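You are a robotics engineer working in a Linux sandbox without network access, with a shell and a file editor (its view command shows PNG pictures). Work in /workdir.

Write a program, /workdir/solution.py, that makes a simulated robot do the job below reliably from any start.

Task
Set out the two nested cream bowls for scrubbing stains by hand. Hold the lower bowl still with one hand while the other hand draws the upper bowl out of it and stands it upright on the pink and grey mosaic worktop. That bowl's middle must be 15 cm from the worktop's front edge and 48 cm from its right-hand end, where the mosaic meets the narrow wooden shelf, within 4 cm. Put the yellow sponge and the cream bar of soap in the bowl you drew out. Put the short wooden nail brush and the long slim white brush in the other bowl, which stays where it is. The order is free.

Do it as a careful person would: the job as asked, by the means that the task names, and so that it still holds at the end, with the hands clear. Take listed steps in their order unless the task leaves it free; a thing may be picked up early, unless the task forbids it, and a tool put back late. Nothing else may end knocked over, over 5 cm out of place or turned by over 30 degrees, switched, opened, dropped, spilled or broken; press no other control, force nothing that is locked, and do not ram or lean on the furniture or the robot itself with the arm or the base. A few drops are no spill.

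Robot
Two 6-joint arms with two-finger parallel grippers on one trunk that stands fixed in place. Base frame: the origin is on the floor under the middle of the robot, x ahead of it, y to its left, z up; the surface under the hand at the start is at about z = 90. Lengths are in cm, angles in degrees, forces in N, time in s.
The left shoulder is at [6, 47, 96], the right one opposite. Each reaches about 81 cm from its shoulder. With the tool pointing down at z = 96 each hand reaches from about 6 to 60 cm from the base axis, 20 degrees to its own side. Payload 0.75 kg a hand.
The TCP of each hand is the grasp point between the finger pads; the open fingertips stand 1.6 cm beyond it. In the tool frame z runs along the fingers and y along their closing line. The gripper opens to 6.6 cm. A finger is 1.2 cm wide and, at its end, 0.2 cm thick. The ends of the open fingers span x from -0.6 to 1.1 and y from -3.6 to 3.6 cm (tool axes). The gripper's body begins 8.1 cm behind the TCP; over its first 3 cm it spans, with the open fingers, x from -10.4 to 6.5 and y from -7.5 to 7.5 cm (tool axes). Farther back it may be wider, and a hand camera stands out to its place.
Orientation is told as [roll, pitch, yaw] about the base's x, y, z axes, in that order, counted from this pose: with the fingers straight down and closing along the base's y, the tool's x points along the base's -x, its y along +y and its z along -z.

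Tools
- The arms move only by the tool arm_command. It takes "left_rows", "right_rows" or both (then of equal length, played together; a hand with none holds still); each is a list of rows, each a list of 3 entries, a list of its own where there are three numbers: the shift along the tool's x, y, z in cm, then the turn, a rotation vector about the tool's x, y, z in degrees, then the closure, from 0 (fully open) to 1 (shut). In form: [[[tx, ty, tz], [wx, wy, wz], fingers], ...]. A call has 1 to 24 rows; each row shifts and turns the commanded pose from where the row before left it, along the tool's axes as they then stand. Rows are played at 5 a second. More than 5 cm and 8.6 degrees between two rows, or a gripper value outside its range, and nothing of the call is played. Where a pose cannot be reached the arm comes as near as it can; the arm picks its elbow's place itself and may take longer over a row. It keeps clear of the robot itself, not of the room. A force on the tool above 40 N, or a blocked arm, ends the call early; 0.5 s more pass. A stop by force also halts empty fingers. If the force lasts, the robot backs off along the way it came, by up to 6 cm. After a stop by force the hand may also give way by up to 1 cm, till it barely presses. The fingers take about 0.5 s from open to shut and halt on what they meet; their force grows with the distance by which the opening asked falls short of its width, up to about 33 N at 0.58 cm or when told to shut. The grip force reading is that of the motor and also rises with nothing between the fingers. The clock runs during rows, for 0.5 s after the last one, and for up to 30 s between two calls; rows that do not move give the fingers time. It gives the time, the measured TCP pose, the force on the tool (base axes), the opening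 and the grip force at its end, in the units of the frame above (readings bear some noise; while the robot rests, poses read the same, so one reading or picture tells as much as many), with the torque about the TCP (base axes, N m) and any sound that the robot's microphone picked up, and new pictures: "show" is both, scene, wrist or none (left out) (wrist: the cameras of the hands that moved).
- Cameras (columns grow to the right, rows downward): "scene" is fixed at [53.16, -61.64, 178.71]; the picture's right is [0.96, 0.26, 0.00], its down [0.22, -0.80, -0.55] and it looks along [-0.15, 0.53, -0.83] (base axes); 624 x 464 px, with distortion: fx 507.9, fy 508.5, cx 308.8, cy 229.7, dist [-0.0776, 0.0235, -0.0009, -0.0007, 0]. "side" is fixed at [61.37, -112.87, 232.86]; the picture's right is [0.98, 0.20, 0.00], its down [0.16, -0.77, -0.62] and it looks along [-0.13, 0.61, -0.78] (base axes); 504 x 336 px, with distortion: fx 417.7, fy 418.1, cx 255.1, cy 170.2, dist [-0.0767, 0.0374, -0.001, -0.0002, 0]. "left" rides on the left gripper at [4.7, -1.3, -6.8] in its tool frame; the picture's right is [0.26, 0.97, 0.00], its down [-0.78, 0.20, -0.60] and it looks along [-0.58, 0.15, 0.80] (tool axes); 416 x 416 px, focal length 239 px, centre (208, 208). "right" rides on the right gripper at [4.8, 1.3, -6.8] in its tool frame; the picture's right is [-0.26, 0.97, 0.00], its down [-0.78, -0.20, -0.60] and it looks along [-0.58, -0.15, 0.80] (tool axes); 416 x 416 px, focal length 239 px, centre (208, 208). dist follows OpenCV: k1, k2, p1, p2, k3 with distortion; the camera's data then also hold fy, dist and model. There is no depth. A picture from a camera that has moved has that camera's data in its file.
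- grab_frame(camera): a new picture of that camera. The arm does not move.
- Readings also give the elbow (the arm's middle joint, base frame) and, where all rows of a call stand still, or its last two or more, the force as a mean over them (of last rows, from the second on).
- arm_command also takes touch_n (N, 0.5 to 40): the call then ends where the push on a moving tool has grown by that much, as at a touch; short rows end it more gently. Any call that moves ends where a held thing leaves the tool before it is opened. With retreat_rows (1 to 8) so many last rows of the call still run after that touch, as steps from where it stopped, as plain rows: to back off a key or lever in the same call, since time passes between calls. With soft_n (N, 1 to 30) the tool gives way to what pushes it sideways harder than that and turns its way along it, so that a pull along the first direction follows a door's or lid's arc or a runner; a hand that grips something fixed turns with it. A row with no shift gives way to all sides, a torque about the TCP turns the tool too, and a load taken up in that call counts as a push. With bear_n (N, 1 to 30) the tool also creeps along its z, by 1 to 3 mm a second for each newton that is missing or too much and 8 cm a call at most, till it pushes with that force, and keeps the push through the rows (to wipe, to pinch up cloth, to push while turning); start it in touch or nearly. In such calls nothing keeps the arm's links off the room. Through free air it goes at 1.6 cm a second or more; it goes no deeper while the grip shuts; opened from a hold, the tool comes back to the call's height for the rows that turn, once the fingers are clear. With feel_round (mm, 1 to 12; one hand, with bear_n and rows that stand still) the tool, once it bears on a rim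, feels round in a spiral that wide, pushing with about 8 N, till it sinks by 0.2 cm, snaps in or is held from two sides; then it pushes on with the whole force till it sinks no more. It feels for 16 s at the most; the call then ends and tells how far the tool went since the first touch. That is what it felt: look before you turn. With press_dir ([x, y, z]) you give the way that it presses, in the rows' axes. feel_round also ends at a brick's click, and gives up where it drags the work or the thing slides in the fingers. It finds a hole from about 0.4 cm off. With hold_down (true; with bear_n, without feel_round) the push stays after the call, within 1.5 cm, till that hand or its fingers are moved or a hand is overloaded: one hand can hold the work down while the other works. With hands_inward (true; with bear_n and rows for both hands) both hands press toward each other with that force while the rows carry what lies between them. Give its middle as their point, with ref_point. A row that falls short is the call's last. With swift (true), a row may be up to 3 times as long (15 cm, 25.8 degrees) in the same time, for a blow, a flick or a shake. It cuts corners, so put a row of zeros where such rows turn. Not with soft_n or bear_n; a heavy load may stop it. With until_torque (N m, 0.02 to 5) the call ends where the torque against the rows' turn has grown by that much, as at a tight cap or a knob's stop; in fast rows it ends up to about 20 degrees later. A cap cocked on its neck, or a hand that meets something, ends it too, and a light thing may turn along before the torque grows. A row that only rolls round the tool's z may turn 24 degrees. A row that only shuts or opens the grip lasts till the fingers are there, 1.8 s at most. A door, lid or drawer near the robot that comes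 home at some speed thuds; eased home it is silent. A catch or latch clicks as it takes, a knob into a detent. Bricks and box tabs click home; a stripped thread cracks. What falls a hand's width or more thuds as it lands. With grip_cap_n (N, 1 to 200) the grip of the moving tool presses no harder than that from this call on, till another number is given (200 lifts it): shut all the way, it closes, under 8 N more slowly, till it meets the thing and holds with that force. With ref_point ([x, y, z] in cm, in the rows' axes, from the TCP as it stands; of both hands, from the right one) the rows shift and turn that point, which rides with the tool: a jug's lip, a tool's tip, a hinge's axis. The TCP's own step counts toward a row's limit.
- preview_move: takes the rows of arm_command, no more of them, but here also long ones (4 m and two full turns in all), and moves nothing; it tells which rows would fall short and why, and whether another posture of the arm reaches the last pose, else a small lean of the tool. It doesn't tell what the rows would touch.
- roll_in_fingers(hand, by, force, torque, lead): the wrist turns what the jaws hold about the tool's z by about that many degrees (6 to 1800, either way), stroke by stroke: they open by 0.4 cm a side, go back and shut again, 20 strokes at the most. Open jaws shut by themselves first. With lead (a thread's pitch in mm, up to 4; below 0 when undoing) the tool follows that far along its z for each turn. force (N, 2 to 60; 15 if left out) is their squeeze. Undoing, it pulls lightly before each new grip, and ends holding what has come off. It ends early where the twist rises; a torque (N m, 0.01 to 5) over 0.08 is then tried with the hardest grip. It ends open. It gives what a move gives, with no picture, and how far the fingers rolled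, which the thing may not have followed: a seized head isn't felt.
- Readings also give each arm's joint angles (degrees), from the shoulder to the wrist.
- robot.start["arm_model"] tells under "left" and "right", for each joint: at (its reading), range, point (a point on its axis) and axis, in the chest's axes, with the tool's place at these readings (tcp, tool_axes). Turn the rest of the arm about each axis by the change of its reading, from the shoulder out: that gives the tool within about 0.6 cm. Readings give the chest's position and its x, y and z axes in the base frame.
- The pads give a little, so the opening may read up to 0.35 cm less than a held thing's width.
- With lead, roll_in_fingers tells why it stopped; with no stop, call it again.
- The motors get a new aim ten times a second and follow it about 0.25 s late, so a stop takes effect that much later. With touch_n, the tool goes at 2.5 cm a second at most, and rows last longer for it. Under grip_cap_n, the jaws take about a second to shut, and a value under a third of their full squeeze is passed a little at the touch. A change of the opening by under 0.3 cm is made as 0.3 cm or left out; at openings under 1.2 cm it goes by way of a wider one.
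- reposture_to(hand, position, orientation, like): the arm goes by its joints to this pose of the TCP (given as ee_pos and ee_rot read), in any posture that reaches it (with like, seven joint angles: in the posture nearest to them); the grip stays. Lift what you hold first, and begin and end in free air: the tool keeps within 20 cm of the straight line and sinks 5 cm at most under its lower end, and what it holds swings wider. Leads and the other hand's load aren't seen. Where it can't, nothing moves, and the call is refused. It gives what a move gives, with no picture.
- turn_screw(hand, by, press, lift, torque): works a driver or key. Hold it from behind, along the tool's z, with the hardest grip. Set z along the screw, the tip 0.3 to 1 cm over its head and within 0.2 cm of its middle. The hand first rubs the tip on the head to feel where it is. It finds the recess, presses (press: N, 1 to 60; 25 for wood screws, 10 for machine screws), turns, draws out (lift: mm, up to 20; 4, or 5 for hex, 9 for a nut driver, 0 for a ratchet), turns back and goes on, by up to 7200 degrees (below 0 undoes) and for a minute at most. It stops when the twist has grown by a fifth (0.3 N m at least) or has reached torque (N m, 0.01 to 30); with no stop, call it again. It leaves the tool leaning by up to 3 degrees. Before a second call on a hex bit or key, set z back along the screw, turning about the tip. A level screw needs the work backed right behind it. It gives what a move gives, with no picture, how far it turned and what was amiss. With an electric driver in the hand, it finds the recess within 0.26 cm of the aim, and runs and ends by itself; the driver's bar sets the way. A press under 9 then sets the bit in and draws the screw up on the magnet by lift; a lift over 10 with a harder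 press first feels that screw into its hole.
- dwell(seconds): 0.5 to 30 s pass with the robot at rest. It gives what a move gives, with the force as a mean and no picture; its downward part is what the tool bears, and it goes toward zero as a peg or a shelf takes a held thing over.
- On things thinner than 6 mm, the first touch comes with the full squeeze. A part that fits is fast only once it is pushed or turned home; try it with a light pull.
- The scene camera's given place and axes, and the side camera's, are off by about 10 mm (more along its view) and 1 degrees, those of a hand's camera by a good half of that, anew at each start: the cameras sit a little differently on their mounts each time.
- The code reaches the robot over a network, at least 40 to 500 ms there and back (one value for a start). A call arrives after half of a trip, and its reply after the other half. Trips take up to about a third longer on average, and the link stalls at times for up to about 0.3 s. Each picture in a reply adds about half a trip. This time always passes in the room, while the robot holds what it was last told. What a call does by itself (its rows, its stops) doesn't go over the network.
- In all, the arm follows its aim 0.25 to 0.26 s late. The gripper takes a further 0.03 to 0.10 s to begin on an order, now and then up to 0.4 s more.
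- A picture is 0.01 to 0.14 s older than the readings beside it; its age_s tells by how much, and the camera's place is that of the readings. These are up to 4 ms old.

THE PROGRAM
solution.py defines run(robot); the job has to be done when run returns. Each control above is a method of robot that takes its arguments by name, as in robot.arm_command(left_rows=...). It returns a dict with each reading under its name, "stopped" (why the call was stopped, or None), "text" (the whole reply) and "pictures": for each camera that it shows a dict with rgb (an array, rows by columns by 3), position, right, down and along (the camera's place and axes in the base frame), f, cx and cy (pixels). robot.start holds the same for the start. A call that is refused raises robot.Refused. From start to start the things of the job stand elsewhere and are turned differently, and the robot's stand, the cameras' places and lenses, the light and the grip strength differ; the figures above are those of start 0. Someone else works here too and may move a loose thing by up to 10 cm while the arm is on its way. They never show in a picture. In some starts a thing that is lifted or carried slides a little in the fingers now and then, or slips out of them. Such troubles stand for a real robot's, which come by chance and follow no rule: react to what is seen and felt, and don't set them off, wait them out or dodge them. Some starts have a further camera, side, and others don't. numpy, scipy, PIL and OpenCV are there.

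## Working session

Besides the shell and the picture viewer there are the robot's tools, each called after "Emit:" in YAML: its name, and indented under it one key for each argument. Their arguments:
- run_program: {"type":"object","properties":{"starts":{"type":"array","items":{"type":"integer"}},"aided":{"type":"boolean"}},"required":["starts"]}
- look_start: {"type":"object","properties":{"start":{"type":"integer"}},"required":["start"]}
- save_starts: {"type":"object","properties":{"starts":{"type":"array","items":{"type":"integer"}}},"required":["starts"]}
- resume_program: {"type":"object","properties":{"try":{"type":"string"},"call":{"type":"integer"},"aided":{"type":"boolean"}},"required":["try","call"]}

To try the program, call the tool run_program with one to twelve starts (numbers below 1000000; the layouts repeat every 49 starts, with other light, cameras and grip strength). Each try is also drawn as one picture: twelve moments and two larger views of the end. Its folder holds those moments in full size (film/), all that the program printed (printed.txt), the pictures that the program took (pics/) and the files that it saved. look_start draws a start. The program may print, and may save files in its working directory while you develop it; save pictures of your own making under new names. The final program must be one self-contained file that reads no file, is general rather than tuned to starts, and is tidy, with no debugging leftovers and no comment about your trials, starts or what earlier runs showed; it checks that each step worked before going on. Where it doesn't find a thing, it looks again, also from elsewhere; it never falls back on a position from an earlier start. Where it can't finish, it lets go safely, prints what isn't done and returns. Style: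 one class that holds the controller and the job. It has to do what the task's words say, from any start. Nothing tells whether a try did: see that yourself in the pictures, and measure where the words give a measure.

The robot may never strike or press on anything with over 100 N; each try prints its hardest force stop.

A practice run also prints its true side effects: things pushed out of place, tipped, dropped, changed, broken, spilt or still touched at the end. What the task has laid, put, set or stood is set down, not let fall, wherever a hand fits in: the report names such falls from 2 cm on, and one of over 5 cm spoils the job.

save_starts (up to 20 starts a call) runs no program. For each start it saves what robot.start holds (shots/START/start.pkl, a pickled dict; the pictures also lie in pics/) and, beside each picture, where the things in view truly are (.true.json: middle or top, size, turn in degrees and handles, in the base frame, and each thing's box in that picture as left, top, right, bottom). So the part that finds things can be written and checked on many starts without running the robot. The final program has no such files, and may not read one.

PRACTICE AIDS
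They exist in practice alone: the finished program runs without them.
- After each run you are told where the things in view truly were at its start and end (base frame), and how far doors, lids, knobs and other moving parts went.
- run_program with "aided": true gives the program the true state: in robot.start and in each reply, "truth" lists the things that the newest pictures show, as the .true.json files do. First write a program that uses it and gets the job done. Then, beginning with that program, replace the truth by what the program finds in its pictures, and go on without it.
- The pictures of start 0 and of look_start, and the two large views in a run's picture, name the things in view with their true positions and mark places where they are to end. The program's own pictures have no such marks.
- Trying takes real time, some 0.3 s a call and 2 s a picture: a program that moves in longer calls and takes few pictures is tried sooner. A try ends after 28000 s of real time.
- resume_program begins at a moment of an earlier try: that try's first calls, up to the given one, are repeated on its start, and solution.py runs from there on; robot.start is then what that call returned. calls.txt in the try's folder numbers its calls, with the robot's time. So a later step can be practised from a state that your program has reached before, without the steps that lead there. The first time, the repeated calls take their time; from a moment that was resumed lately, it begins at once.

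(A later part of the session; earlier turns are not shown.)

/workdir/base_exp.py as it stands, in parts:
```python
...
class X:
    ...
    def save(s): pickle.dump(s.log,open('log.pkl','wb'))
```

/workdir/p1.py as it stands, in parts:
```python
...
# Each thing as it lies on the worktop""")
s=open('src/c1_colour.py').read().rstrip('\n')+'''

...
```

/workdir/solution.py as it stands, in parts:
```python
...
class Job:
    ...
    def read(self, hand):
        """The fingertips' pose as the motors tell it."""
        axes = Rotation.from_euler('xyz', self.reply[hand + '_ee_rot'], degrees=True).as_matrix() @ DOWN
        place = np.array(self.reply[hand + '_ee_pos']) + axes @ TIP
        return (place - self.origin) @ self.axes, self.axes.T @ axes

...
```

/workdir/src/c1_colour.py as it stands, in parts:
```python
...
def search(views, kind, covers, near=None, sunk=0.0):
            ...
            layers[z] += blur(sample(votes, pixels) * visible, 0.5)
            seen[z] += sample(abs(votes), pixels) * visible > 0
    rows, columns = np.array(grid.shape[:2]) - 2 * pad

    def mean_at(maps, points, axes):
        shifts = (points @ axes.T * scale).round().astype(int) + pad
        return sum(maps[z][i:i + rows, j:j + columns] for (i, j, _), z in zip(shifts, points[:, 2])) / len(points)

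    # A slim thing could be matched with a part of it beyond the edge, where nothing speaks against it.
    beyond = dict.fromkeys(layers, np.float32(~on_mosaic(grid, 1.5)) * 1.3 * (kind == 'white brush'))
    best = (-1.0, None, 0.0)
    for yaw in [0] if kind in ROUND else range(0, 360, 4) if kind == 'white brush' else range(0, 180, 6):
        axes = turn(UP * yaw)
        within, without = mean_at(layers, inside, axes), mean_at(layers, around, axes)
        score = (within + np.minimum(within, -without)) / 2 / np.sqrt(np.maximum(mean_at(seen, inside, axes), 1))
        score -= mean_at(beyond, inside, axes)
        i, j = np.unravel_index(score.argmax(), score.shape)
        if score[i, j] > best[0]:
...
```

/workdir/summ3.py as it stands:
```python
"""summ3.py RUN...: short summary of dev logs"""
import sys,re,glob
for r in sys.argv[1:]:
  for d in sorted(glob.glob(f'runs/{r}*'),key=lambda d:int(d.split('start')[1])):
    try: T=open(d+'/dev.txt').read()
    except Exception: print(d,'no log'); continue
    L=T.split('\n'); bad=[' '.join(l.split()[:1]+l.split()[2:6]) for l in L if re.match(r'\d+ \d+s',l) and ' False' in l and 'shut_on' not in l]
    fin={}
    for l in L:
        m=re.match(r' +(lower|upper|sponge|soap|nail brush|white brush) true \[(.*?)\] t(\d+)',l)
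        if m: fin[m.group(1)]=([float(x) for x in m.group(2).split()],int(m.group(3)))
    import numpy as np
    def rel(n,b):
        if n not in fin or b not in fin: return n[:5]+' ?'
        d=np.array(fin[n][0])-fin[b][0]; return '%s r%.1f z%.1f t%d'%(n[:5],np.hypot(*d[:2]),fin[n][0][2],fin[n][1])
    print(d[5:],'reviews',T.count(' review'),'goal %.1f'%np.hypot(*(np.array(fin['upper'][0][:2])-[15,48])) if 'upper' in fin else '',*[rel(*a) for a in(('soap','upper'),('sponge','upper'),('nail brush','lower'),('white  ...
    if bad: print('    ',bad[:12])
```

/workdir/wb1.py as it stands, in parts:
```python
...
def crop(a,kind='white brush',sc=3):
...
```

```bash
cd /workdir && python summ3.py 041; for s in 43 40 44 46 229 253; do echo == $s; cat runs/041_start$s/dev.txt | awk '/inspect/{f=1} f' | grep -v "^ *\(lower\|upper\|sponge\|soap\|nail\) " | grep -v " [sf] \(lower\|upper\|spong\|soap\|nail\)" | grep -A1 "inspect\|OVERH\|take right\|lay right\| s white\|STOP" | grep -v "^--" | cut -c1-130 | head -32; done
```

```text
041_start40 | reviews | 7 | goal 1.5 | soap r0.1 z2.8 t1 | spong r0.7 z5.2 t0 | nail  r0.6 z3.5 t10 | white r2.5 z7.3 t90 | 0 stops | 
041_start43 | reviews | 12 | goal 1.4 | soap r0.1 z2.8 t1 | spong r0.4 z5.3 t0 | nail  r0.6 z3.6 t10 | white r22.2 z15.2 t55 | 0 stops | 
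041_start44 | reviews | 7 | goal 1.4 | soap r0.1 z2.8 t1 | spong r0.7 z5.3 t0 | nail  r0.4 z3.5 t6 | white r4.3 z6.1 t84 | 0 stops | 
041_start46 | reviews | 7 | goal 1.6 | soap r0.1 z2.8 t2 | spong r0.6 z5.3 t0 | nail  r0.6 z3.6 t9 | white r4.3 z6.0 t96 | 0 stops | 
041_start229 | reviews | 8 | goal 1.0 | soap r0.1 z2.8 t1 | spong r0.7 z5.2 t0 | nail  r0.6 z3.5 t8 | white r4.5 z5.8 t30 | 0 stops | 
     ['213 watch white brush False', '213 take right white brush']
041_start253 | reviews | 8 | goal 1.7 | soap r0.1 z2.8 t3 | spong r0.9 z5.2 t0 | nail  r0.6 z3.6 t9 | white r4.3 z5.6 t29 | 0 stops | 
     ['77 watch soap False', '77 take left soap False', '131 look left False']
== 43
187 288s inspect right white brush  r [ 5.11  4.11 19.54] lag [ 0.2   0.14 -0.57] w 6.60 
      white brush true [4.6 9.4 1.3] t0 err [-0.01  0.22  0.  ] -0
203 321s take right white brush True r [ 4.57  8.65 14.77] lag [ 0.26  0.19 -1.34] w 1.16 
      white brush true [ 4.9  9.1 15.2] t55 err [1.79 0.47 0.36] 1
206 329s OVERHANG [5.17 3.57 0.  ] [ 0.4   0.92 -0.02]
      s white 0.00
      s white 0.00
      s white 0.01
      s white 0.00
230 358s review  
      s white 0.00
      s white 0.00
      s white 0.01
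      s white 0.00
254 392s review  
      s white 0.00
      s white 0.02
      s white 0.00
278 425s review  
      s white 0.00
      s white 0.01
      s white 0.00
302 457s review  
      s white 0.00
      s white 0.01
      s white 0.00
326 489s review  
      s white 0.00
      s white 0.02
      s white 0.00
350 522s review  
      s white 0.00
== 40
179 245s inspect right white brush  r [ 5.48  4.39 19.32] lag [ 0.6  0.4 -0.7] w 6.56 
      white brush true [14.9  7.2  1.3] t0 err [0.12 0.27 0.  ] -0
188 265s take right white brush True r [14.98  7.3  14.71] lag [ 0.06 -0.02 -0.24] w 1.01 
      white brush true [14.7  7.3 15.9] t42 err [-0.06  0.43 -0.28] -2
191 274s OVERHANG [3.44 9.   0.  ] [-0.95 -0.32  0.  ]
      s white 0.51
      f white n4 0.51
      s white 0.51
      f white n5 0.54
205 289s inspect right white brush  r [ 5.36  4.37 18.9 ] lag [ 0.4   0.26 -1.17] w 6.58 
      white brush true [3.1 9.8 0.6] t9 err [-3.98 -0.26  0.7 ] -2
215 315s take right white brush True r [ 6.   10.88 14.65] lag [-0.   -0.06 -0.3 ] w 1.18 
      white brush true [ 3.   9.8 15.2] t12 err [-2.95  0.31  0.37] -8
229 337s lay right white brush lower bowl  r [12.56 31.99 18.07] lag [-0.05  0.01  0.46] w 6.58 
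      white brush true [13.1 31.7  7.3] t90 err [-1.04  2.77  0.62] -71 
      s white 0.25
236 342s review  
== 44
176 248s inspect right white brush  r [ 5.74  4.17 19.3 ] lag [ 0.71  0.22 -0.74] w 6.59 
      white brush true [21.5  4.4  1.3] t0 err [-0.05  0.28  0.  ] -1
185 273s take right white brush True r [21.53  4.6  14.53] lag [-0.04  0.09 -0.42] w 0.99 
      white brush true [21.5  4.5 15.6] t1 err [ 0.15  0.24 -0.16] 2
188 282s OVERHANG [4.4 9.  0. ] [-1.   -0.02  0.  ]
      s white 0.43
      f white n4 0.71
      s white 0.65
      f white n5 0.66
202 293s inspect right white brush  r [ 5.32  4.24 18.8 ] lag [ 0.38  0.21 -1.22] w 6.57 
      white brush true [ 4.9 10.   0.7] t85 err [0.02 0.35 0.6 ] 22
211 314s take right white brush True r [ 5.14 10.34 13.73] lag [ 0.26  0.17 -1.21] w 1.20 
      white brush true [ 5.1 10.  14.3] t90 err [-0.09  0.08  0.36] 151
230 339s lay right white brush lower bowl  r [19.5  32.15 17.69] lag [ 0.04 -0.08  0.08] w 6.59 
      white brush true [21.4 32.   6.1] t84 err [0.26 0.05 0.31] 76 
      s white 0.03
237 344s review  
== 46
226 306s inspect right white brush  r [ 5.61  4.3  19.27] lag [ 0.61  0.34 -0.75] w 6.59 
      white brush true [21.2  6.   1.3] t0 err [0.02 0.04 0.  ] -1
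235 327s take right white brush True r [19.54  6.45 14.65] lag [-0.04  0.08 -0.38] w 1.12 
      white brush true [21.2  6.1 15.5] t1 err [ 0.66  0.03 -0.03] -1
238 337s OVERHANG [3.24 9.   0.  ] [ 0.93 -0.37 -0.  ]
      s white 0.08
      s white 0.22
      s white 0.39
      f white n8 0.47
      s white 0.11
264 374s inspect right white brush  r [ 5.1   4.23 19.51] lag [ 0.14  0.19 -0.53] w 6.61 
      white brush true [ 0.8 10.3  0.5] t85 err [-0.1   0.44  0.8 ] 33
276 398s take right white brush True r [ 0.84 10.64 13.81] lag [ 0.1   0.09 -1.05] w 1.19 
      white brush true [ 0.9 10.3 14.1] t90 err [-0.68 -0.01  0.7 ] 82
294 425s lay right white brush lower bowl  r [15.35 30.94 18.21] lag [ 0.05 -0.15  0.74] w 6.55 
      white brush true [19.3 33.4  6. ] t96 err [ 0.27 -0.33  0.85] -109 
      s white 0.14
301 430s review  
== 229
182 272s inspect right white brush  r [ 5.2   4.24 18.97] lag [ 0.22  0.28 -1.18] w 6.58 
      white brush true [9.3 8.5 1.3] t0 err [0.09 0.02 0.  ] -1
194 299s take right white brush True r [ 8.84  8.39 14.63] lag [-0.16 -0.12 -0.23] w 0.92 
      white brush true [ 9.1  8.4 15.8] t4 err [ 0.03  0.07 -0.17] 2
197 307s OVERHANG [9.16 2.96 0.  ] [-0.07 -1.   -0.  ]
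      s white 0.29
      f white n4 0.64
      s white 0.37
      f white n5 0.64
211 322s inspect right white brush  r [ 5.17  4.14 18.85] lag [ 0.23  0.06 -1.19] w 6.60 
      white brush true [8.3 2.9 0.6] t8 err [-3.36  0.06  0.7 ] 178
213 335s take right white brush False r [ 8.4   3.05 14.62] lag [-0.25 -0.12 -0.17] w 6.60 
      white brush true [8.3 2.9 0.6] t8 err [-3.35  0.09  0.7 ] -6
      s white 0.29
      f white n4 0.62
      s white 0.38
      f white n5 0.63
227 351s inspect right white brush  r [ 5.27  4.12 18.91] lag [ 0.31  0.04 -1.17] w 6.60 
      white brush true [8.3 2.9 0.6] t8 err [ 0.14 -0.03  0.7 ] -2
240 380s take right white brush True r [ 8.08  2.54 13.65] lag [-0.03 -0.02 -1.29] w 1.20 
      white brush true [ 8.4  2.9 14.1] t9 err [0.57 0.1  0.46] 4
261 417s lay right white brush lower bowl  r [15.15 32.41 17.86] lag [-0.29 -0.21  0.25] w 6.60 
      white brush true [18.2 32.6  5.8] t30 err [ 0.57 -0.42  0.58] 2 
      s white 0.41
269 427s review  
== 253
199 294s inspect right white brush  r [ 5.26  4.16 19.01] lag [ 0.29  0.26 -1.13] w 6.60 
      white brush true [5.3 8.4 1.2] t2 err [-0.07 -0.03  0.1 ] 0
209 318s take right white brush True r [ 2.96  8.28 13.88] lag [ 0.02  0.13 -1.15] w 1.19 
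      white brush true [ 5.3  8.6 14.7] t2 err [ 0.   -0.03 -0.04] -5
212 326s OVERHANG [4.74 9.   0.  ] [ 1.   -0.03 -0.02]
      s white 0.74
      f white n4 0.53
      s white 0.81
      f white n5 0.55
226 344s inspect right white brush  r [ 5.24  4.28 19.06] lag [ 0.21  0.36 -1.03] w 6.60 
      white brush true [4.8 8.1 0.8] t85 err [-0.65 -0.44  0.5 ] -164
235 370s take right white brush True r [ 3.52  8.41 13.99] lag [-0.02  0.12 -0.87] w 1.21 
      white brush true [ 4.8  8.8 14.7] t89 err [ 0.33 -1.43  0.29] -109
251 397s lay right white brush lower bowl  r [12.98 31.71 17.95] lag [-0.06 -0.02  0.48] w 6.56 
      white brush true [17.7 31.7  5.6] t29 err [-0.38 -0.1   0.39] 167 
      s white 0.16
258 402s review  
```

```bash
cd /workdir && python - <<'E'
s=open('src/c1_colour.py').read()
old="    # A slim thing could be matched with a part of it beyond the edge, where nothing speaks against it.\n"
new="    # Beyond the worktop's edge little speaks against a slim thing, so it costs extra to reach out there.\n"
assert old in s; open('src/c1_colour.py','w').write(s.replace(old,new))
E
sh mk.sh && diff clean_039.py solution.py; awk 'length>120' solution.py | wc -l; python unused.py 2>&1 | tail -3; cp solution.py clean_042.py; md5sum solution.py; ls runs | sed 's/.*start//' | sort -n | uniq | tail -3; ls shots | sort -n | tail -3
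```

```text
610a611,612
>     # Beyond the worktop's edge little speaks against a slim thing, so it costs extra to reach out there.
>     beyond = dict.fromkeys(layers, np.float32(~on_mosaic(grid, 1.5)) * 1.3 * (kind == 'white brush'))
615a618
>         score -= mean_at(beyond, inside, axes)
0
unused ['_', '__init__']
1799 lines
29669ca9d1bee4081a171f90a189cd46  solution.py
265
268
271
37
38
39
```

Emit:
run_program:
  starts: [1000,1004,1008,1012,1016,1020,1021,1022,1023,1024,1026,1028]

```text
start 1000: the program ran to its end; ended at 326 s after 220 calls; force stops 0; side effects: none; picture: runs/042_start1000/film.png
truly, at the start (base frame, cm): cereal bowl middle [43.3, -6.0, 93.4], turned -90.0 degrees; cereal bowl middle [43.3, -6.0, 95.9], turned -108.0 degrees; mosaic worktop top [54.0, -1.0, 90.0], turned -90.0 degrees; nail brush middle [52.6, -22.6, 91.7], turned 88.0 degrees; stain brush middle [35.6, -30.2, 91.3], turned 71.0 degrees; sponge middle [56.0, 11.5, 91.4]; soap bar middle [39.7, 27.6, 91.0], turned 124.0 degrees
truly, at the end (base frame, cm): cereal bowl middle [43.1, -5.6, 93.4], turned -90.0 degrees; cereal bowl middle [42.0, 12.7, 93.4], turned -106.0 degrees; mosaic worktop top [54.0, -1.0, 90.0], turned -90.0 degrees; nail brush middle [42.6, -5.4, 93.6], turned 61.0 degrees; stain brush middle [45.5, -3.5, 96.1], turned 168.0 degrees; sponge middle [41.5, 12.7, 95.2]; soap bar middle [42.2, 12.9, 92.8], turned 134.0 degrees
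truly, parts that move: tap lever turns from 0 (shut) to 90 (open) degrees: 0 at the start, 0 to 0 on the way, 0 at the end; tap spout turns from 0 (shut) to 40 (open) degrees: 0 at the start, 0 to 0 on the way, 0 at the end

start 1004: the program ran to its end; ended at 427 s after 256 calls; force stops 0; side effects: none; picture: runs/042_start1004/film.png
truly, at the start (base frame, cm): cereal bowl middle [37.3, -6.0, 93.4], turned -90.0 degrees; cereal bowl middle [37.3, -6.0, 95.9], turned -108.0 degrees; mosaic worktop top [49.0, -1.0, 90.0], turned -90.0 degrees; nail brush middle [49.7, -29.9, 91.7], turned -40.0 degrees; stain brush middle [32.2, -31.6, 91.3], turned 73.0 degrees; sponge middle [51.0, 11.5, 91.4]; soap bar middle [42.6, 27.5, 91.0], turned -90.0 degrees
truly, at the end (base frame, cm): cereal bowl middle [37.0, -5.4, 93.4], turned -90.0 degrees; cereal bowl middle [36.4, 13.7, 93.4], turned -108.0 degrees; mosaic worktop top [49.0, -1.0, 90.0], turned -90.0 degrees; nail brush middle [37.2, -6.0, 93.6], turned 29.0 degrees; stain brush middle [39.5, -3.6, 96.1], turned 86.0 degrees; sponge middle [36.3, 14.3, 95.2]

start 1008: the program ran to its end; ended at 380 s after 220 calls; force stops 0; side effects: none; picture: runs/042_start1008/film.png
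truly, at the start (base frame, cm): cereal bowl middle [44.0, -11.0, 93.4], turned -90.0 degrees; cereal bowl middle [44.0, -11.0, 95.9], turned -108.0 degrees; mosaic worktop top [54.0, -6.0, 90.0], turned -90.0 degrees; nail brush middle [58.3, -28.6, 91.7], turned -3.0 degrees; stain brush middle [31.9, -32.7, 91.3], turned 18.0 degrees; sponge middle [56.0, 6.5, 91.4]; soap bar middle [50.8, 21.8, 91.0], turned -82.0 degrees
truly, at the end (base frame, cm): cereal bowl middle [44.3, -10.7, 93.4], turned -90.0 degrees; cereal bowl middle [41.7, 8.1, 93.4], turned -109.0 degrees; mosaic worktop top [54.0, -6.0, 90.0], turned -90.0 degrees; nail brush middle [44.4, -11.2, 93.6], turned 18.0 degrees; stain brush middle [46.6, -7.4, 95.8], turned 104.0 degrees; sponge middle [41.7, 8.0, 95.2]; soap bar middle [41.8, 8.0, 92.8], turned -150.0 degrees
truly, parts that move: tap lever turns from 0 (shut) to 90 (open) degrees: 0 at the start, 0 to 0 on the way, 0 at the end; tap spout turns from 0 (shut) to 40 (open) degrees: 0 at the start, 0 to 0 on the way, 0 at the end

start 1012: the program ran to its end; ended at 345 s after 233 calls; force stops 0; side effects: none; picture: runs/042_start1012/film.png
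truly, at the start (base frame, cm): cereal bowl middle [36.7, -1.0, 93.4], turned -90.0 degrees; cereal bowl middle [36.7, -1.0, 95.9], turned -108.0 degrees; mosaic worktop top [49.0, 4.0, 90.0], turned -90.0 degrees; nail brush middle [52.5, -9.4, 91.7], turned -91.0 degrees; stain brush middle [32.4, -24.1, 91.3], turned 130.0 degrees; sponge middle [51.0, 16.5, 91.4]; soap bar middle [36.5, 33.7, 91.0], turned -175.0 degrees; soap box lid middle [65.5, -41.2, 90.4], turned -90.0 degrees
truly, at the end (base frame, cm): cereal bowl middle [36.5, -0.5, 93.4], turned -88.0 degrees; cereal bowl middle [36.6, 18.3, 93.4], turned -105.0 degrees; mosaic worktop top [49.0, 4.0, 90.0], turned -90.0 degrees; nail brush middle [36.4, -1.0, 93.5], turned -136.0 degrees; stain brush middle [36.7, 3.6, 96.0], turned 130.0 degrees; sponge middle [35.8, 18.6, 95.3]; soap bar middle [36.7, 18.3, 92.8], turned -75.0 degrees
truly, parts that move: tap lever turns from 0 (shut) to 90 (open) degrees: 0 at the start, 0 to 0 on the way, 0 at the end; tap spout turns from 0 (shut) to 40 (open) degrees: 0 at the start, 0 to 0 on the way, 0 at the end

start 1016: the program ran to its end; ended at 304 s after 224 calls; force stops 0; side effects: none; picture: runs/042_start1016/film.png
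truly, at the start (base frame, cm): cereal bowl middle [38.9, -11.0, 93.4], turned -90.0 degrees; cereal bowl middle [38.9, -11.0, 95.9], turned -108.0 degrees; mosaic worktop top [49.0, -6.0, 90.0], turned -90.0 degrees; nail brush middle [38.1, -36.5, 91.7], turned 180.0 degrees; stain brush middle [46.3, -27.9, 91.3], turned -98.0 degrees; sponge middle [51.0, 6.5, 91.4]; soap bar middle [32.8, 24.0, 91.0], turned -71.0 degrees; tap spout middle [70.5, 49.1, 114.8], turned to 0.0 degrees (shut 0.0, open 40.0)
truly, at the end (base frame, cm): cereal bowl middle [39.0, -10.7, 93.4], turned -89.0 degrees; cereal bowl middle [36.6, 8.4, 93.4], turned -104.0 degrees; mosaic worktop top [49.0, -6.0, 90.0], turned -90.0 degrees; nail brush middle [39.2, -11.1, 93.6], turned -165.0 degrees; stain brush middle [35.7, -10.4, 96.1], turned -57.0 degrees; sponge middle [35.5, 8.5, 95.3]; soap bar middle [36.6, 8.3, 92.8], turned -91.0 degrees; soap box lid middle [65.5, -51.2, 90.4], turned -90.0 degrees
truly, parts that move: tap spout turns from 0 (shut) to 40 (open) degrees: 0 at the start, 0 to 0 on the way, 0 at the end; tap lever turns from 0 (shut) to 90 (open) degrees: 0 at the start, 0 to 0 on the way, 0 at the end

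start 1020: the program ran to its end; ended at 312 s after 222 calls; force stops 0; side effects: none; picture: runs/042_start1020/film.png
truly, at the start (base frame, cm): cereal bowl middle [36.6, -6.0, 93.4], turned -90.0 degrees; cereal bowl middle [36.6, -6.0, 95.9], turned -108.0 degrees; mosaic worktop top [49.0, -1.0, 90.0], turned -90.0 degrees; nail brush middle [49.6, -20.7, 91.7], turned -3.0 degrees; stain brush middle [37.9, -27.8, 91.3], turned 110.0 degrees; sponge middle [51.0, 11.5, 91.4]; soap bar middle [42.5, 30.8, 91.0], turned -73.0 degrees; tap spout middle [70.5, 54.1, 114.8], turned to 0.0 degrees (shut 0.0, open 40.0)
truly, at the end (base frame, cm): cereal bowl middle [36.4, -5.8, 93.4], turned -91.0 degrees; cereal bowl middle [36.5, 13.8, 93.4], turned -110.0 degrees; mosaic worktop top [49.0, -1.0, 90.0], turned -90.0 degrees; nail brush middle [36.5, -6.5, 93.6], turned 14.0 degrees; stain brush middle [39.0, -2.8, 96.0], turned 107.0 degrees; sponge middle [36.3, 13.3, 95.2]; soap bar middle [36.6, 13.7, 92.8], turned -150.0 degrees; soap box lid middle [65.5, -46.2, 90.4], turned -90.0 degrees
truly, parts that move: tap spout turns from 0 (shut) to 40 (open) degrees: 0 at the start, 0 to 0 on the way, 0 at the end; tap lever turns from 0 (shut) to 90 (open) degrees: 0 at the start, 0 to 0 on the way, 0 at the end

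start 1021: the program ran to its end; ended at 382 s after 248 calls; force stops 0; side effects: none; picture: runs/042_start1021/film.png
truly, at the start (base frame, cm): cereal bowl middle [38.1, -1.0, 93.4], turned -90.0 degrees; cereal bowl middle [38.1, -1.0, 95.9], turned -108.0 degrees; mosaic worktop top [49.0, 4.0, 90.0], turned -90.0 degrees; nail brush middle [54.0, -16.7, 91.7], turned 129.0 degrees; stain brush middle [25.6, -19.6, 91.3], turned -17.0 degrees; sponge middle [51.0, 16.5, 91.4]; soap bar middle [45.7, 33.0, 91.0], turned -63.0 degrees; soap box lid middle [65.5, -41.2, 90.4], turned -90.0 degrees
truly, at the end (base frame, cm): cereal bowl middle [37.9, -0.8, 93.4], turned -90.0 degrees; cereal bowl middle [36.4, 18.9, 93.4], turned -108.0 degrees; mosaic worktop top [49.0, 4.0, 90.0], turned -90.0 degrees; nail brush middle [37.6, -1.7, 93.4], turned -87.0 degrees; stain brush middle [38.9, 4.3, 95.9], turned -150.0 degrees; sponge middle [35.8, 18.4, 95.3]; soap bar middle [36.4, 18.7, 92.8], turned 149.0 degrees
truly, parts that move: tap lever turns from 0 (shut) to 90 (open) degrees: 0 at the start, 0 to 0 on the way, 0 at the end; tap spout turns from 0 (shut) to 40 (open) degrees: 0 at the start, 0 to 0 on the way, 0 at the end

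start 1022: the program ran to its end; ended at 389 s after 224 calls; force stops 0; side effects: none; picture: runs/042_start1022/film.png
truly, at the start (base frame, cm): cereal bowl middle [48.5, -6.0, 93.4], turned -90.0 degrees; cereal bowl middle [48.5, -6.0, 95.9], turned -108.0 degrees; mosaic worktop top [59.0, -1.0, 90.0], turned -90.0 degrees; nail brush middle [64.3, -19.9, 91.7], turned 90.0 degrees; stain brush middle [48.7, -23.6, 91.3], turned 117.0 degrees; sponge middle [61.0, 11.5, 91.4]; soap bar middle [39.8, 30.2, 91.0], turned 54.0 degrees
truly, at the end (base frame, cm): cereal bowl middle [48.4, -5.6, 93.4], turned -90.0 degrees; cereal bowl middle [46.5, 13.5, 93.4], turned -110.0 degrees; mosaic worktop top [59.0, -1.0, 90.0], turned -90.0 degrees; nail brush middle [48.1, -6.1, 93.3], turned 35.0 degrees; stain brush middle [50.1, -2.2, 96.1], turned 119.0 degrees; sponge middle [46.4, 13.6, 95.2]; soap bar middle [46.5, 13.5, 92.8], turned 30.0 degrees
truly, parts that move: tap lever turns from 0 (shut) to 90 (open) degrees: 0 at the start, 0 to 0 on the way, 0 at the end; tap spout turns from 0 (shut) to 40 (open) degrees: 0 at the start, 0 to 0 on the way, 0 at the end; worktop light switch turns from 0 (shut) to 12 (open) degrees: 0 at the start, 0 to 0 on the way, 0 at the end

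start 1023: the program ran to its end; ended at 441 s after 240 calls; force stops 0; side effects: none; picture: runs/042_start1023/film.png
truly, at the start (base frame, cm): cereal bowl middle [41.9, -11.0, 93.4], turned -90.0 degrees; cereal bowl middle [41.9, -11.0, 95.9], turned -108.0 degrees; mosaic worktop top [54.0, -6.0, 90.0], turned -90.0 degrees; nail brush middle [57.9, -21.0, 91.7], turned 179.0 degrees; stain brush middle [32.6, -30.6, 91.3], turned -23.0 degrees; sponge middle [56.0, 6.5, 91.4]; soap bar middle [40.4, 23.2, 91.0], turned -9.0 degrees
truly, at the end (base frame, cm): cereal bowl middle [41.8, -10.4, 93.4], turned -92.0 degrees; cereal bowl middle [41.8, 7.9, 93.4], turned -112.0 degrees; mosaic worktop top [54.0, -6.0, 90.0], turned -90.0 degrees; nail brush middle [41.7, -11.0, 93.6], turned 180.0 degrees; stain brush middle [37.7, -10.4, 96.1], turned -32.0 degrees; sponge middle [41.8, 7.9, 95.3]; soap bar middle [41.8, 7.8, 92.8], turned 13.0 degrees
truly, parts that move: tap lever turns from 0 (shut) to 90 (open) degrees: 0 at the start, 0 to 0 on the way, 0 at the end; tap spout turns from 0 (shut) to 40 (open) degrees: 0 at the start, 0 to 0 on the way, 0 at the end

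start 1024: the program ran to its end; ended at 382 s after 233 calls; force stops 0; side effects: none; picture: runs/042_start1024/film.png
truly, at the start (base frame, cm): cereal bowl middle [41.0, -11.0, 93.4], turned -90.0 degrees; cereal bowl middle [41.0, -11.0, 95.9], turned -108.0 degrees; mosaic worktop top [49.0, -6.0, 90.0], turned -90.0 degrees; nail brush middle [59.6, -28.5, 91.7], turned -120.0 degrees; stain brush middle [44.5, -35.6, 91.3], turned 92.0 degrees; sponge middle [51.0, 6.5, 91.4]; soap bar middle [36.3, 24.5, 91.0], turned 51.0 degrees; tap spout middle [70.5, 49.1, 114.8], turned to 0.0 degrees (shut 0.0, open 40.0)
truly, at the end (base frame, cm): cereal bowl middle [41.3, -10.5, 93.4], turned -96.0 degrees; cereal bowl middle [36.6, 8.0, 93.4], turned -107.0 degrees; mosaic worktop top [49.0, -6.0, 90.0], turned -90.0 degrees; nail brush middle [41.6, -10.6, 93.5], turned -91.0 degrees; stain brush middle [38.7, -7.3, 96.0], turned -174.0 degrees; sponge middle [36.3, 8.0, 95.3]; soap bar middle [36.6, 7.9, 92.8], turned 105.0 degrees; soap box lid middle [65.5, -51.2, 90.4], turned -90.0 degrees
truly, parts that move: tap spout turns from 0 (shut) to 40 (open) degrees: 0 at the start, 0 to 0 on the way, 0 at the end; tap lever turns from 0 (shut) to 90 (open) degrees: 0 at the start, 0 to 0 on the way, 0 at the end; worktop light switch turns from 0 (shut) to 12 (open) degrees: 0 at the start, 0 to 0 on the way, 0 at the end

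start 1026: the program ran to its end; ended at 327 s after 217 calls; force stops 0; side effects: none; picture: runs/042_start1026/film.png
truly, at the start (base frame, cm): cereal bowl middle [41.0, -6.0, 93.4], turned -90.0 degrees; cereal bowl middle [41.0, -6.0, 95.9], turned -108.0 degrees; mosaic worktop top [49.0, -1.0, 90.0], turned -90.0 degrees; nail brush middle [50.4, -20.5, 91.7], turned -173.0 degrees; stain brush middle [44.2, -29.0, 91.3], turned -111.0 degrees; sponge middle [51.0, 11.5, 91.4]; soap bar middle [40.8, 29.8, 91.0], turned 177.0 degrees; tap spout middle [70.5, 54.1, 114.8], turned to 0.0 degrees (shut 0.0, open 40.0)
truly, at the end (base frame, cm): cereal bowl middle [41.0, -5.9, 93.4], turned -91.0 degrees; cereal bowl middle [36.7, 12.8, 93.4], turned -106.0 degrees; mosaic worktop top [49.0, -1.0, 90.0], turned -90.0 degrees; nail brush middle [41.2, -6.4, 93.6], turned -151.0 degrees; stain brush middle [38.2, -7.1, 96.2], turned -27.0 degrees; sponge middle [37.9, 13.2, 95.3]; soap bar middle [36.7, 12.8, 92.8], turned 29.0 degrees; soap box lid middle [65.5, -46.2, 90.4], turned -90.0 degrees
truly, parts that move: tap spout turns from 0 (shut) to 40 (open) degrees: 0 at the start, 0 to 0 on the way, 0 at the end; tap lever turns from 0 (shut) to 90 (open) degrees: 0 at the start, 0 to 0 on the way, 0 at the end

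start 1028: the program ran to its end; ended at 375 s after 239 calls; force stops 0; side effects: none; picture: runs/042_start1028/film.png
truly, at the start (base frame, cm): cereal bowl middle [43.1, -1.0, 93.4], turned -90.0 degrees; cereal bowl middle [43.1, -1.0, 95.9], turned -108.0 degrees; mosaic worktop top [54.0, 4.0, 90.0], turned -90.0 degrees; nail brush middle [56.5, -15.7, 91.7], turned 24.0 degrees; stain brush middle [50.3, -23.5, 91.3], turned -80.0 degrees; sponge middle [56.0, 16.5, 91.4]; soap bar middle [58.1, 31.6, 91.0], turned 55.0 degrees
truly, at the end (base frame, cm): cereal bowl middle [43.2, 0.2, 93.4], turned -96.0 degrees; cereal bowl middle [41.1, 18.4, 93.4], turned -111.0 degrees; mosaic worktop top [54.0, 4.0, 90.0], turned -90.0 degrees; nail brush middle [43.1, -0.2, 93.5], turned 45.0 degrees; stain brush middle [40.9, -1.5, 96.2], turned -10.0 degrees; sponge middle [40.8, 18.9, 95.2]; soap bar middle [41.1, 18.3, 92.8], turned 30.0 degrees
truly, parts that move: tap lever turns from 0 (shut) to 90 (open) degrees: 0 at the start, 0 to 0 on the way, 0 at the end; tap spout turns from 0 (shut) to 40 (open) degrees: 0 at the start, 0 to 0 on the way, 0 at the end
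```

```bash
cd /workdir && cat runs/042_*/printed.txt | wc -c; python - <<'E'
from PIL import Image, ImageDraw
import glob,os,re,numpy as np
S=[1000,1004,1008,1012,1016,1020,1021,1022,1023,1024,1026,1028]
top={1000:(54,-1),1004:(49,-1),1008:(54,-6),1012:(49,4),1016:(49,-6),1020:(49,-1),1021:(49,4),1022:(59,-1),1023:(54,-6),1024:(49,-6),1026:(49,-1),1028:(54,4)}
end={1000:(42,12.7),1004:(36.4,13.7),1008:(41.7,8.1),1012:(36.6,18.3),1016:(36.6,8.4),1020:(36.5,13.8),1021:(36.4,18.9),1022:(46.5,13.5),1023:(41.8,7.9),1024:(36.6,8),1026:(36.7,12.8),1028:(41.1,18.4)}
for s in S:
    P=sorted(os.path.basename(p)[:-4] for p in glob.glob(f'runs/042_start{s}/pics/*.png'))
    print(s,'goal err %.1f'%np.hypot(end[s][0]-top[s][0]+11,end[s][1]-top[s][1]-14),' '.join((p[:3]+p[4].upper() if 'scene' not in p else '|') for p in P if 'side' not in p))
E
```

```text
0
1000 goal err 1.0 000L 000R | 002L 005R 007R 010L 012R | 018R 022R 030R 041L 044L | 063L 076L 078R | 082L 084R | 089L 092L 100L 120L 122L 124R | 128L 132L 141L 158L 160L 162R | 166R 169R 180R 197R 199L 201R | 205R 207L 209R | 213R 216R 226R 242R 244L 247R |
1004 goal err 1.7 000L 000R | 002L 005R 007R 010R 012L 015R | 021R 025R 035R 051L 055L | 079L 091L 094R | 098L 102L 110L 131L 133L 135R | 139L 144L 152L 169L 171L 173R | 177R 181R 189R 206R 208L 211R | 215R 217L 219R | 223R 228R 238L 241R | 245R 247L 249R | 253R 258R 267R 284R 286L 289R |
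1008 goal err 1.3 000L 000R | 002L 005R 007R 010L 012R | 018R 021R 030R 042L 046L | 068L 082L 084R | 089L 092L 100L 121L 123L 125R | 129L 134L 141L 157L 160L 162R | 166R 169R 180R 197R 199L 202R | 206R 208L 210R | 214R 217R 227R 246R 248L 250R |
1012 goal err 1.4 000L 000R | 002L 005R 007R 010R 012L 015R | 021R 025R 035R 053L 056L | 078L 091L 094R | 099L 102L 111L 130L 133L 135R | 139L 143L 153L 170L 172L 174R | 178R 181R 193R 213R 215L 217R | 221R 223L 225R | 229R 231R 239R 259R 262L 264R |
1016 goal err 1.5 000L 000R | 002L 005R 007R 010R 012L 015R | 021R 023R 032R 049L 053L | 077L 090L 092R | 097L 100L 110L 130L 132L 134R | 138L 142L 151L 168L 171L 173R | 177R 180R 187R 204R 206L 208R | 212R 214L 216R | 220R 223R 232R 248R 251L 253R |
1020 goal err 1.7 000L 000R | 002L 005R 007R 010L 012R | 018R 020R 029R 040L 044L | 070L 083L 085R | 090L 093L 101L 121L 123L 125R | 129L 133L 141L 162L 164L 166R | 170R 173R 180R 201R 203L 206R | 210R 212L 214R | 218R 221R 228R 246R 249L 251R |
1021 goal err 1.8 000L 000R | 002L 005R 007R 010L 012R | 018R 022R 032R 045L 049L | 076L 091L 094R | 099L 102L 106L 108R | 113L 116L 125L 143L 146L 148R | 152L 156L 164L 180L 183L 185R | 189R 191L 194R | 198R 202R 213R 233R 235L 238R | 242R 244L 246R | 250R 253R 261R 276R 278L 281R |
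1022 goal err 1.6 000L 000R | 002L 005R 007R 010L 012R | 018R 022R 034R 045L 048L | 071L 084L 086R | 091L 094L 102L 122L 124L 126R | 130L 134L 147L 164L 166L 168R | 172R 177R 185R 207R 209L 211R | 215R 217L 219R | 223R 226R 235R 250R 253L 255R |
1023 goal err 1.2 000L 000R | 002L 005R 007R 010L 012R | 018R 022R 037R 050L 054L | 078L 094L 096R | 101L 104L 114L 133L 135L 137R | 141L 145L 157L 159L 161L 178L 180L 182R | 186R 189R 201R 217R 219L 222R | 226R 228L 230R | 234R 237R 252R 269R 271L 273R |
1024 goal err 1.4 000L 000R | 003L 006R 008L 011R | 016R 018R 028R 037L 039L | 059L 072L 074R | 078L 081L 089L 108L 110L 112R | 116L 120L 128L 131L 133L 154L 157L 159R | 162R 166R 176R 194R 196L 198R | 201L 203R | 206L 208R | 211R 213L 215R | 218R 221R 231R 250R 252L 254R | 257L 259R | 262L 264R |
1026 goal err 1.3 000L 000R | 002L 005R 007R 010L 012R | 018R 022R 031R 040L 043L | 065L 078L 081R | 086L 089L 100L 120L 122L 124R | 129L 132L 143L 160L 162L 164R | 168R 171R 178R 196R 198L 201R | 205R 207L 209R | 213R 216R 225R 243R 245L 247R |
1028 goal err 1.9 000L 000R | 002L 005R 007R 010L 012R | 018R 023R 039R 059L 063L | 088L 102L 105R | 109L 113L 122L 142L 144L 146R | 150L 154L 165L 182L 184L 186R | 190R 193R 205R 222R 224L 226R | 230R 232L 234R | 238R 241R 248R 265R 267L 269R |
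```

```bash
cd /workdir && python - <<'E'
from PIL import Image, ImageDraw
import glob
R={1000:('044L','120L','158L','242R'),1004:('055L','131L','169L','284R'),1008:('046L','121L','157L','246R'),1012:('056L','130L','170L','259R'),1016:('053L','130L','168L','248R'),1020:('044L','121L','162L','246R'),
1021:('049L','143L','180L','276R'),1022:('048L','122L','164L','250R'),1023:('054L','133L','178L','269R'),1024:('039L','108L','154L','250R'),1026:('043L','120L','160L','243R'),1028:('063L','142L','182L','265R')}
def pic(s,n): return Image.open(f'runs/042_start{s}/pics/{n[:3]}_{"left" if n[3]=="L" else "right"}.png').convert('RGB')
S=list(R)
for k in (0,1):
    W=Image.new('RGB',(6*280,4*280))
    for c,s in enumerate(S[6*k:6*k+6]):
        ims=[pic(s,n) for n in R[s][1:]]+[Image.open(sorted(glob.glob(f'runs/042_start{s}/film/*.png'))[-1]).convert('RGB')]
        for r,im in enumerate(ims):
            if r==3: w,h=im.size; im=im.crop(((w-h)//2,0,(w+h)//2,h))
            im=im.resize((280,280)); ImageDraw.Draw(im).text((3,3),str(s),fill=(255,255,0)); W.paste(im,(c*280,r*280))
    W.save(f'v/f{k}.png')
E
```

```text
(no output)
```

View /workdir/v/f0.png

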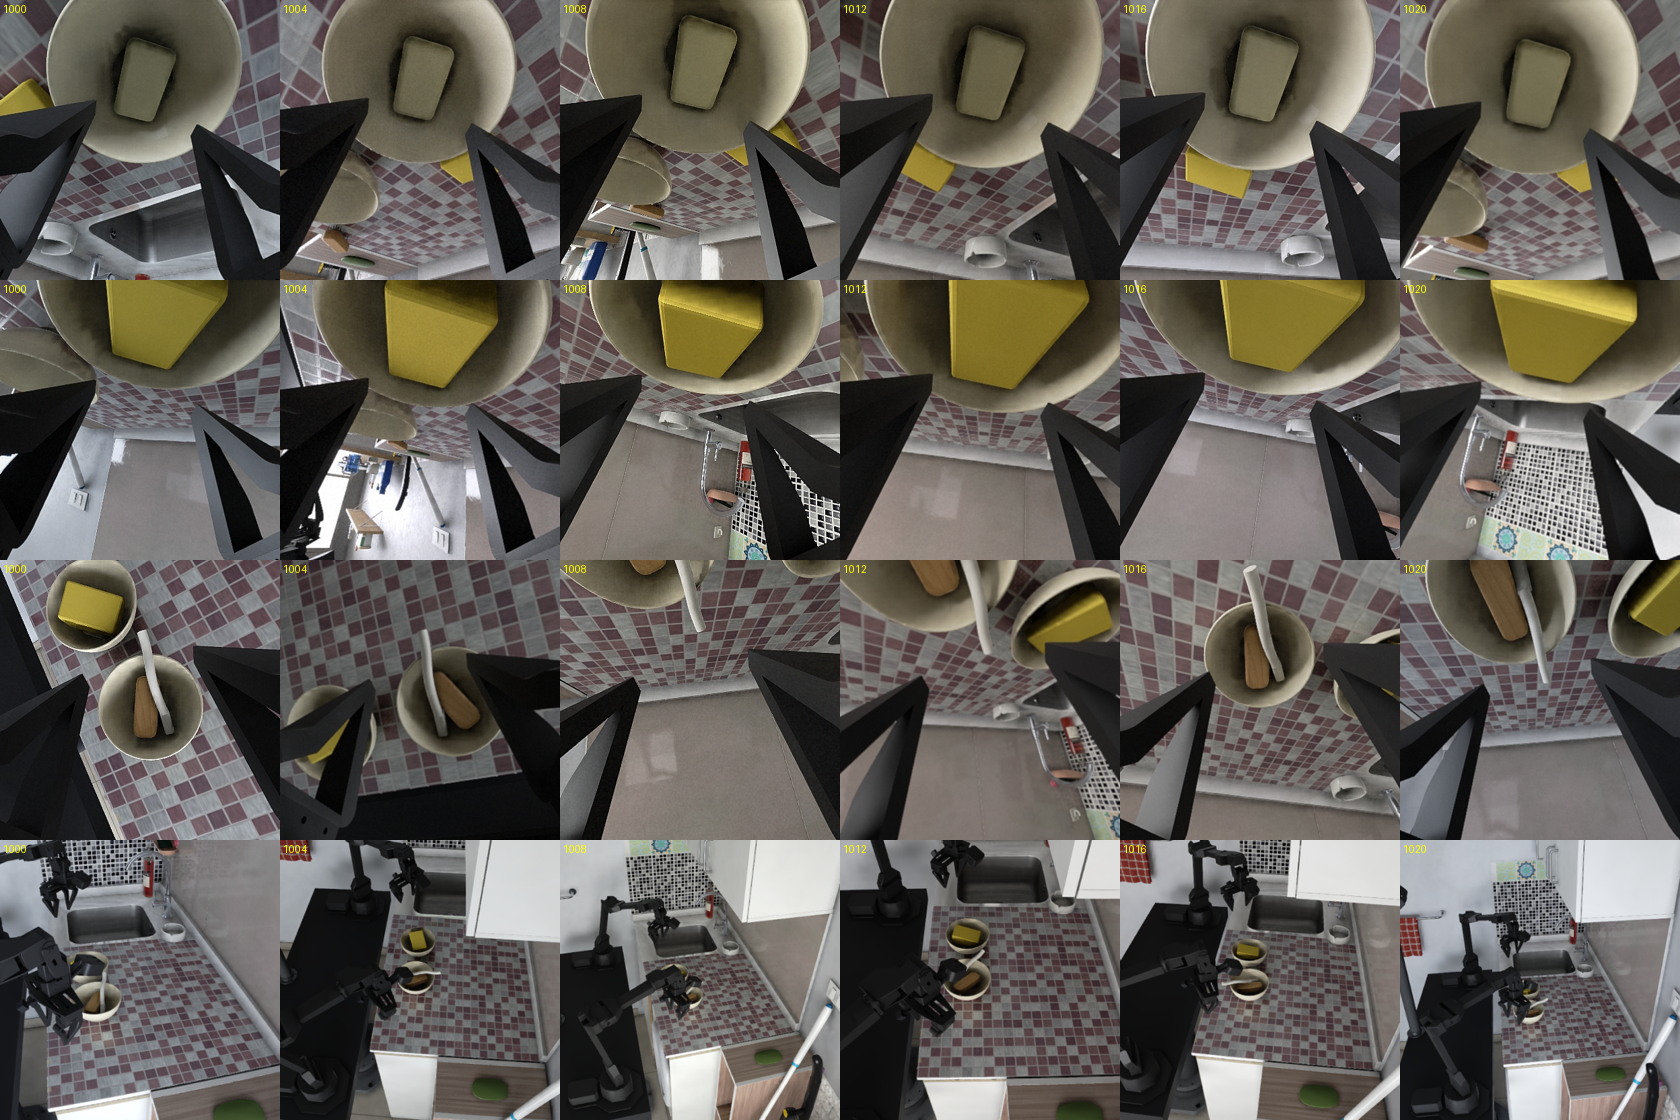

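View /workdir/v/f1.png

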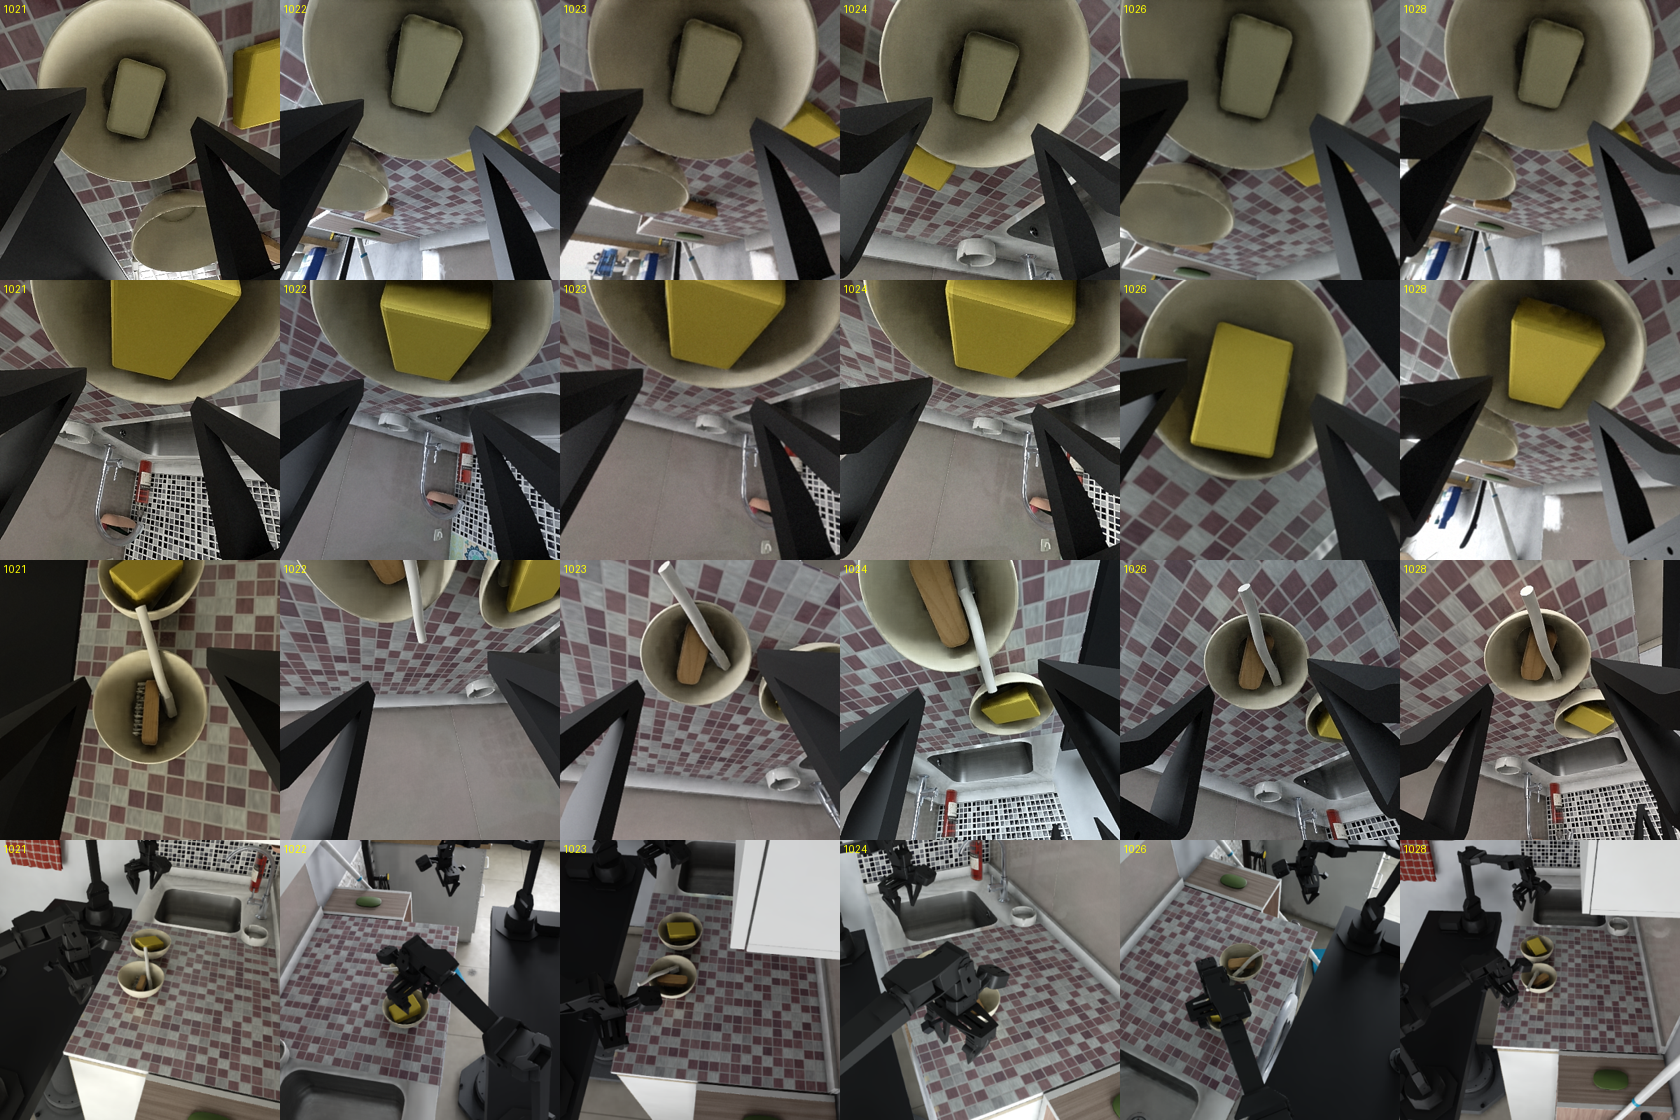

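```bash
cd /workdir && python - <<'E'
from PIL import Image, ImageDraw
import glob,re
def sheet(items,out,cols,size=(330,300)):
    rows=-(-len(items)//cols); W=Image.new('RGB',(cols*size[0],rows*size[1]))
    for i,(p,l) in enumerate(items):
        im=Image.open(p).convert('RGB').resize(size); ImageDraw.Draw(im).text((3,3),l,fill=(255,255,0)); W.paste(im,((i%cols)*size[0],(i//cols)*size[1]))
    W.save(out)
def pic(s,n): return f'runs/042_start{s}/pics/{n[:3]}_{"left" if n[3]=="L" else "right"}.png',f'{s} {n}'
sheet([pic(1004,n) for n in '219R 223R 228R 241R 253R'.split()]+[pic(1021,n) for n in '091L 099L 102L 106L 113L 185R 194R 202R 213R 233R'.split()],'v/r.png',5)
S=[1000,1004,1008,1012,1016,1020,1021,1022,1023,1024,1026,1028]
for s in S: print(s,[re.findall(r'_(\d+)s',p)[-1] for p in sorted(glob.glob(f'runs/042_start{s}/film/*'))][:6])
sheet([(sorted(glob.glob(f'runs/042_start{s}/film/*'))[k],f'{s} {k}') for s in S for k in (3,4)],'v/h.png',6,(330,250))
E
sed -n 196,214p runs/042_start1004/calls.txt | tr '\n' ';'
```

```text
1000 ['0', '21', '38', '63', '87', '110']
1004 ['0', '22', '52', '85', '106', '125']
1008 ['0', '26', '49', '74', '94', '121']
1012 ['0', '22', '46', '69', '87', '113']
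1016 ['0', '19', '41', '58', '77', '100']
1020 ['0', '21', '44', '60', '77', '100']
1021 ['0', '22', '45', '79', '96', '120']
1022 ['0', '26', '49', '73', '94', '118']
1023 ['0', '28', '51', '80', '102', '132']
1024 ['0', '21', '49', '67', '94', '122']
1026 ['0', '22', '46', '69', '86', '110']
1028 ['0', '25', '47', '71', '95', '114']
196 321.2 s arm_command;197 322.4 s arm_command;198 324.1 s arm_command;199 325.2 s arm_command;200 328.4 s arm_command;201 331.6 s arm_command;202 333.3 s arm_command;203 334.3 s arm_command;204 334.5 s grab_frame;205 336.1 s arm_command;206 341.3 s arm_command;207 341.5 s grab_frame;208 342.1 s grab_frame;209 342.5 s grab_frame;210 347.0 s arm_command;211 347.2 s grab_frame;212 348.5 s arm_command;213 348.8 s grab_frame;214 351.7 s arm_command;
```

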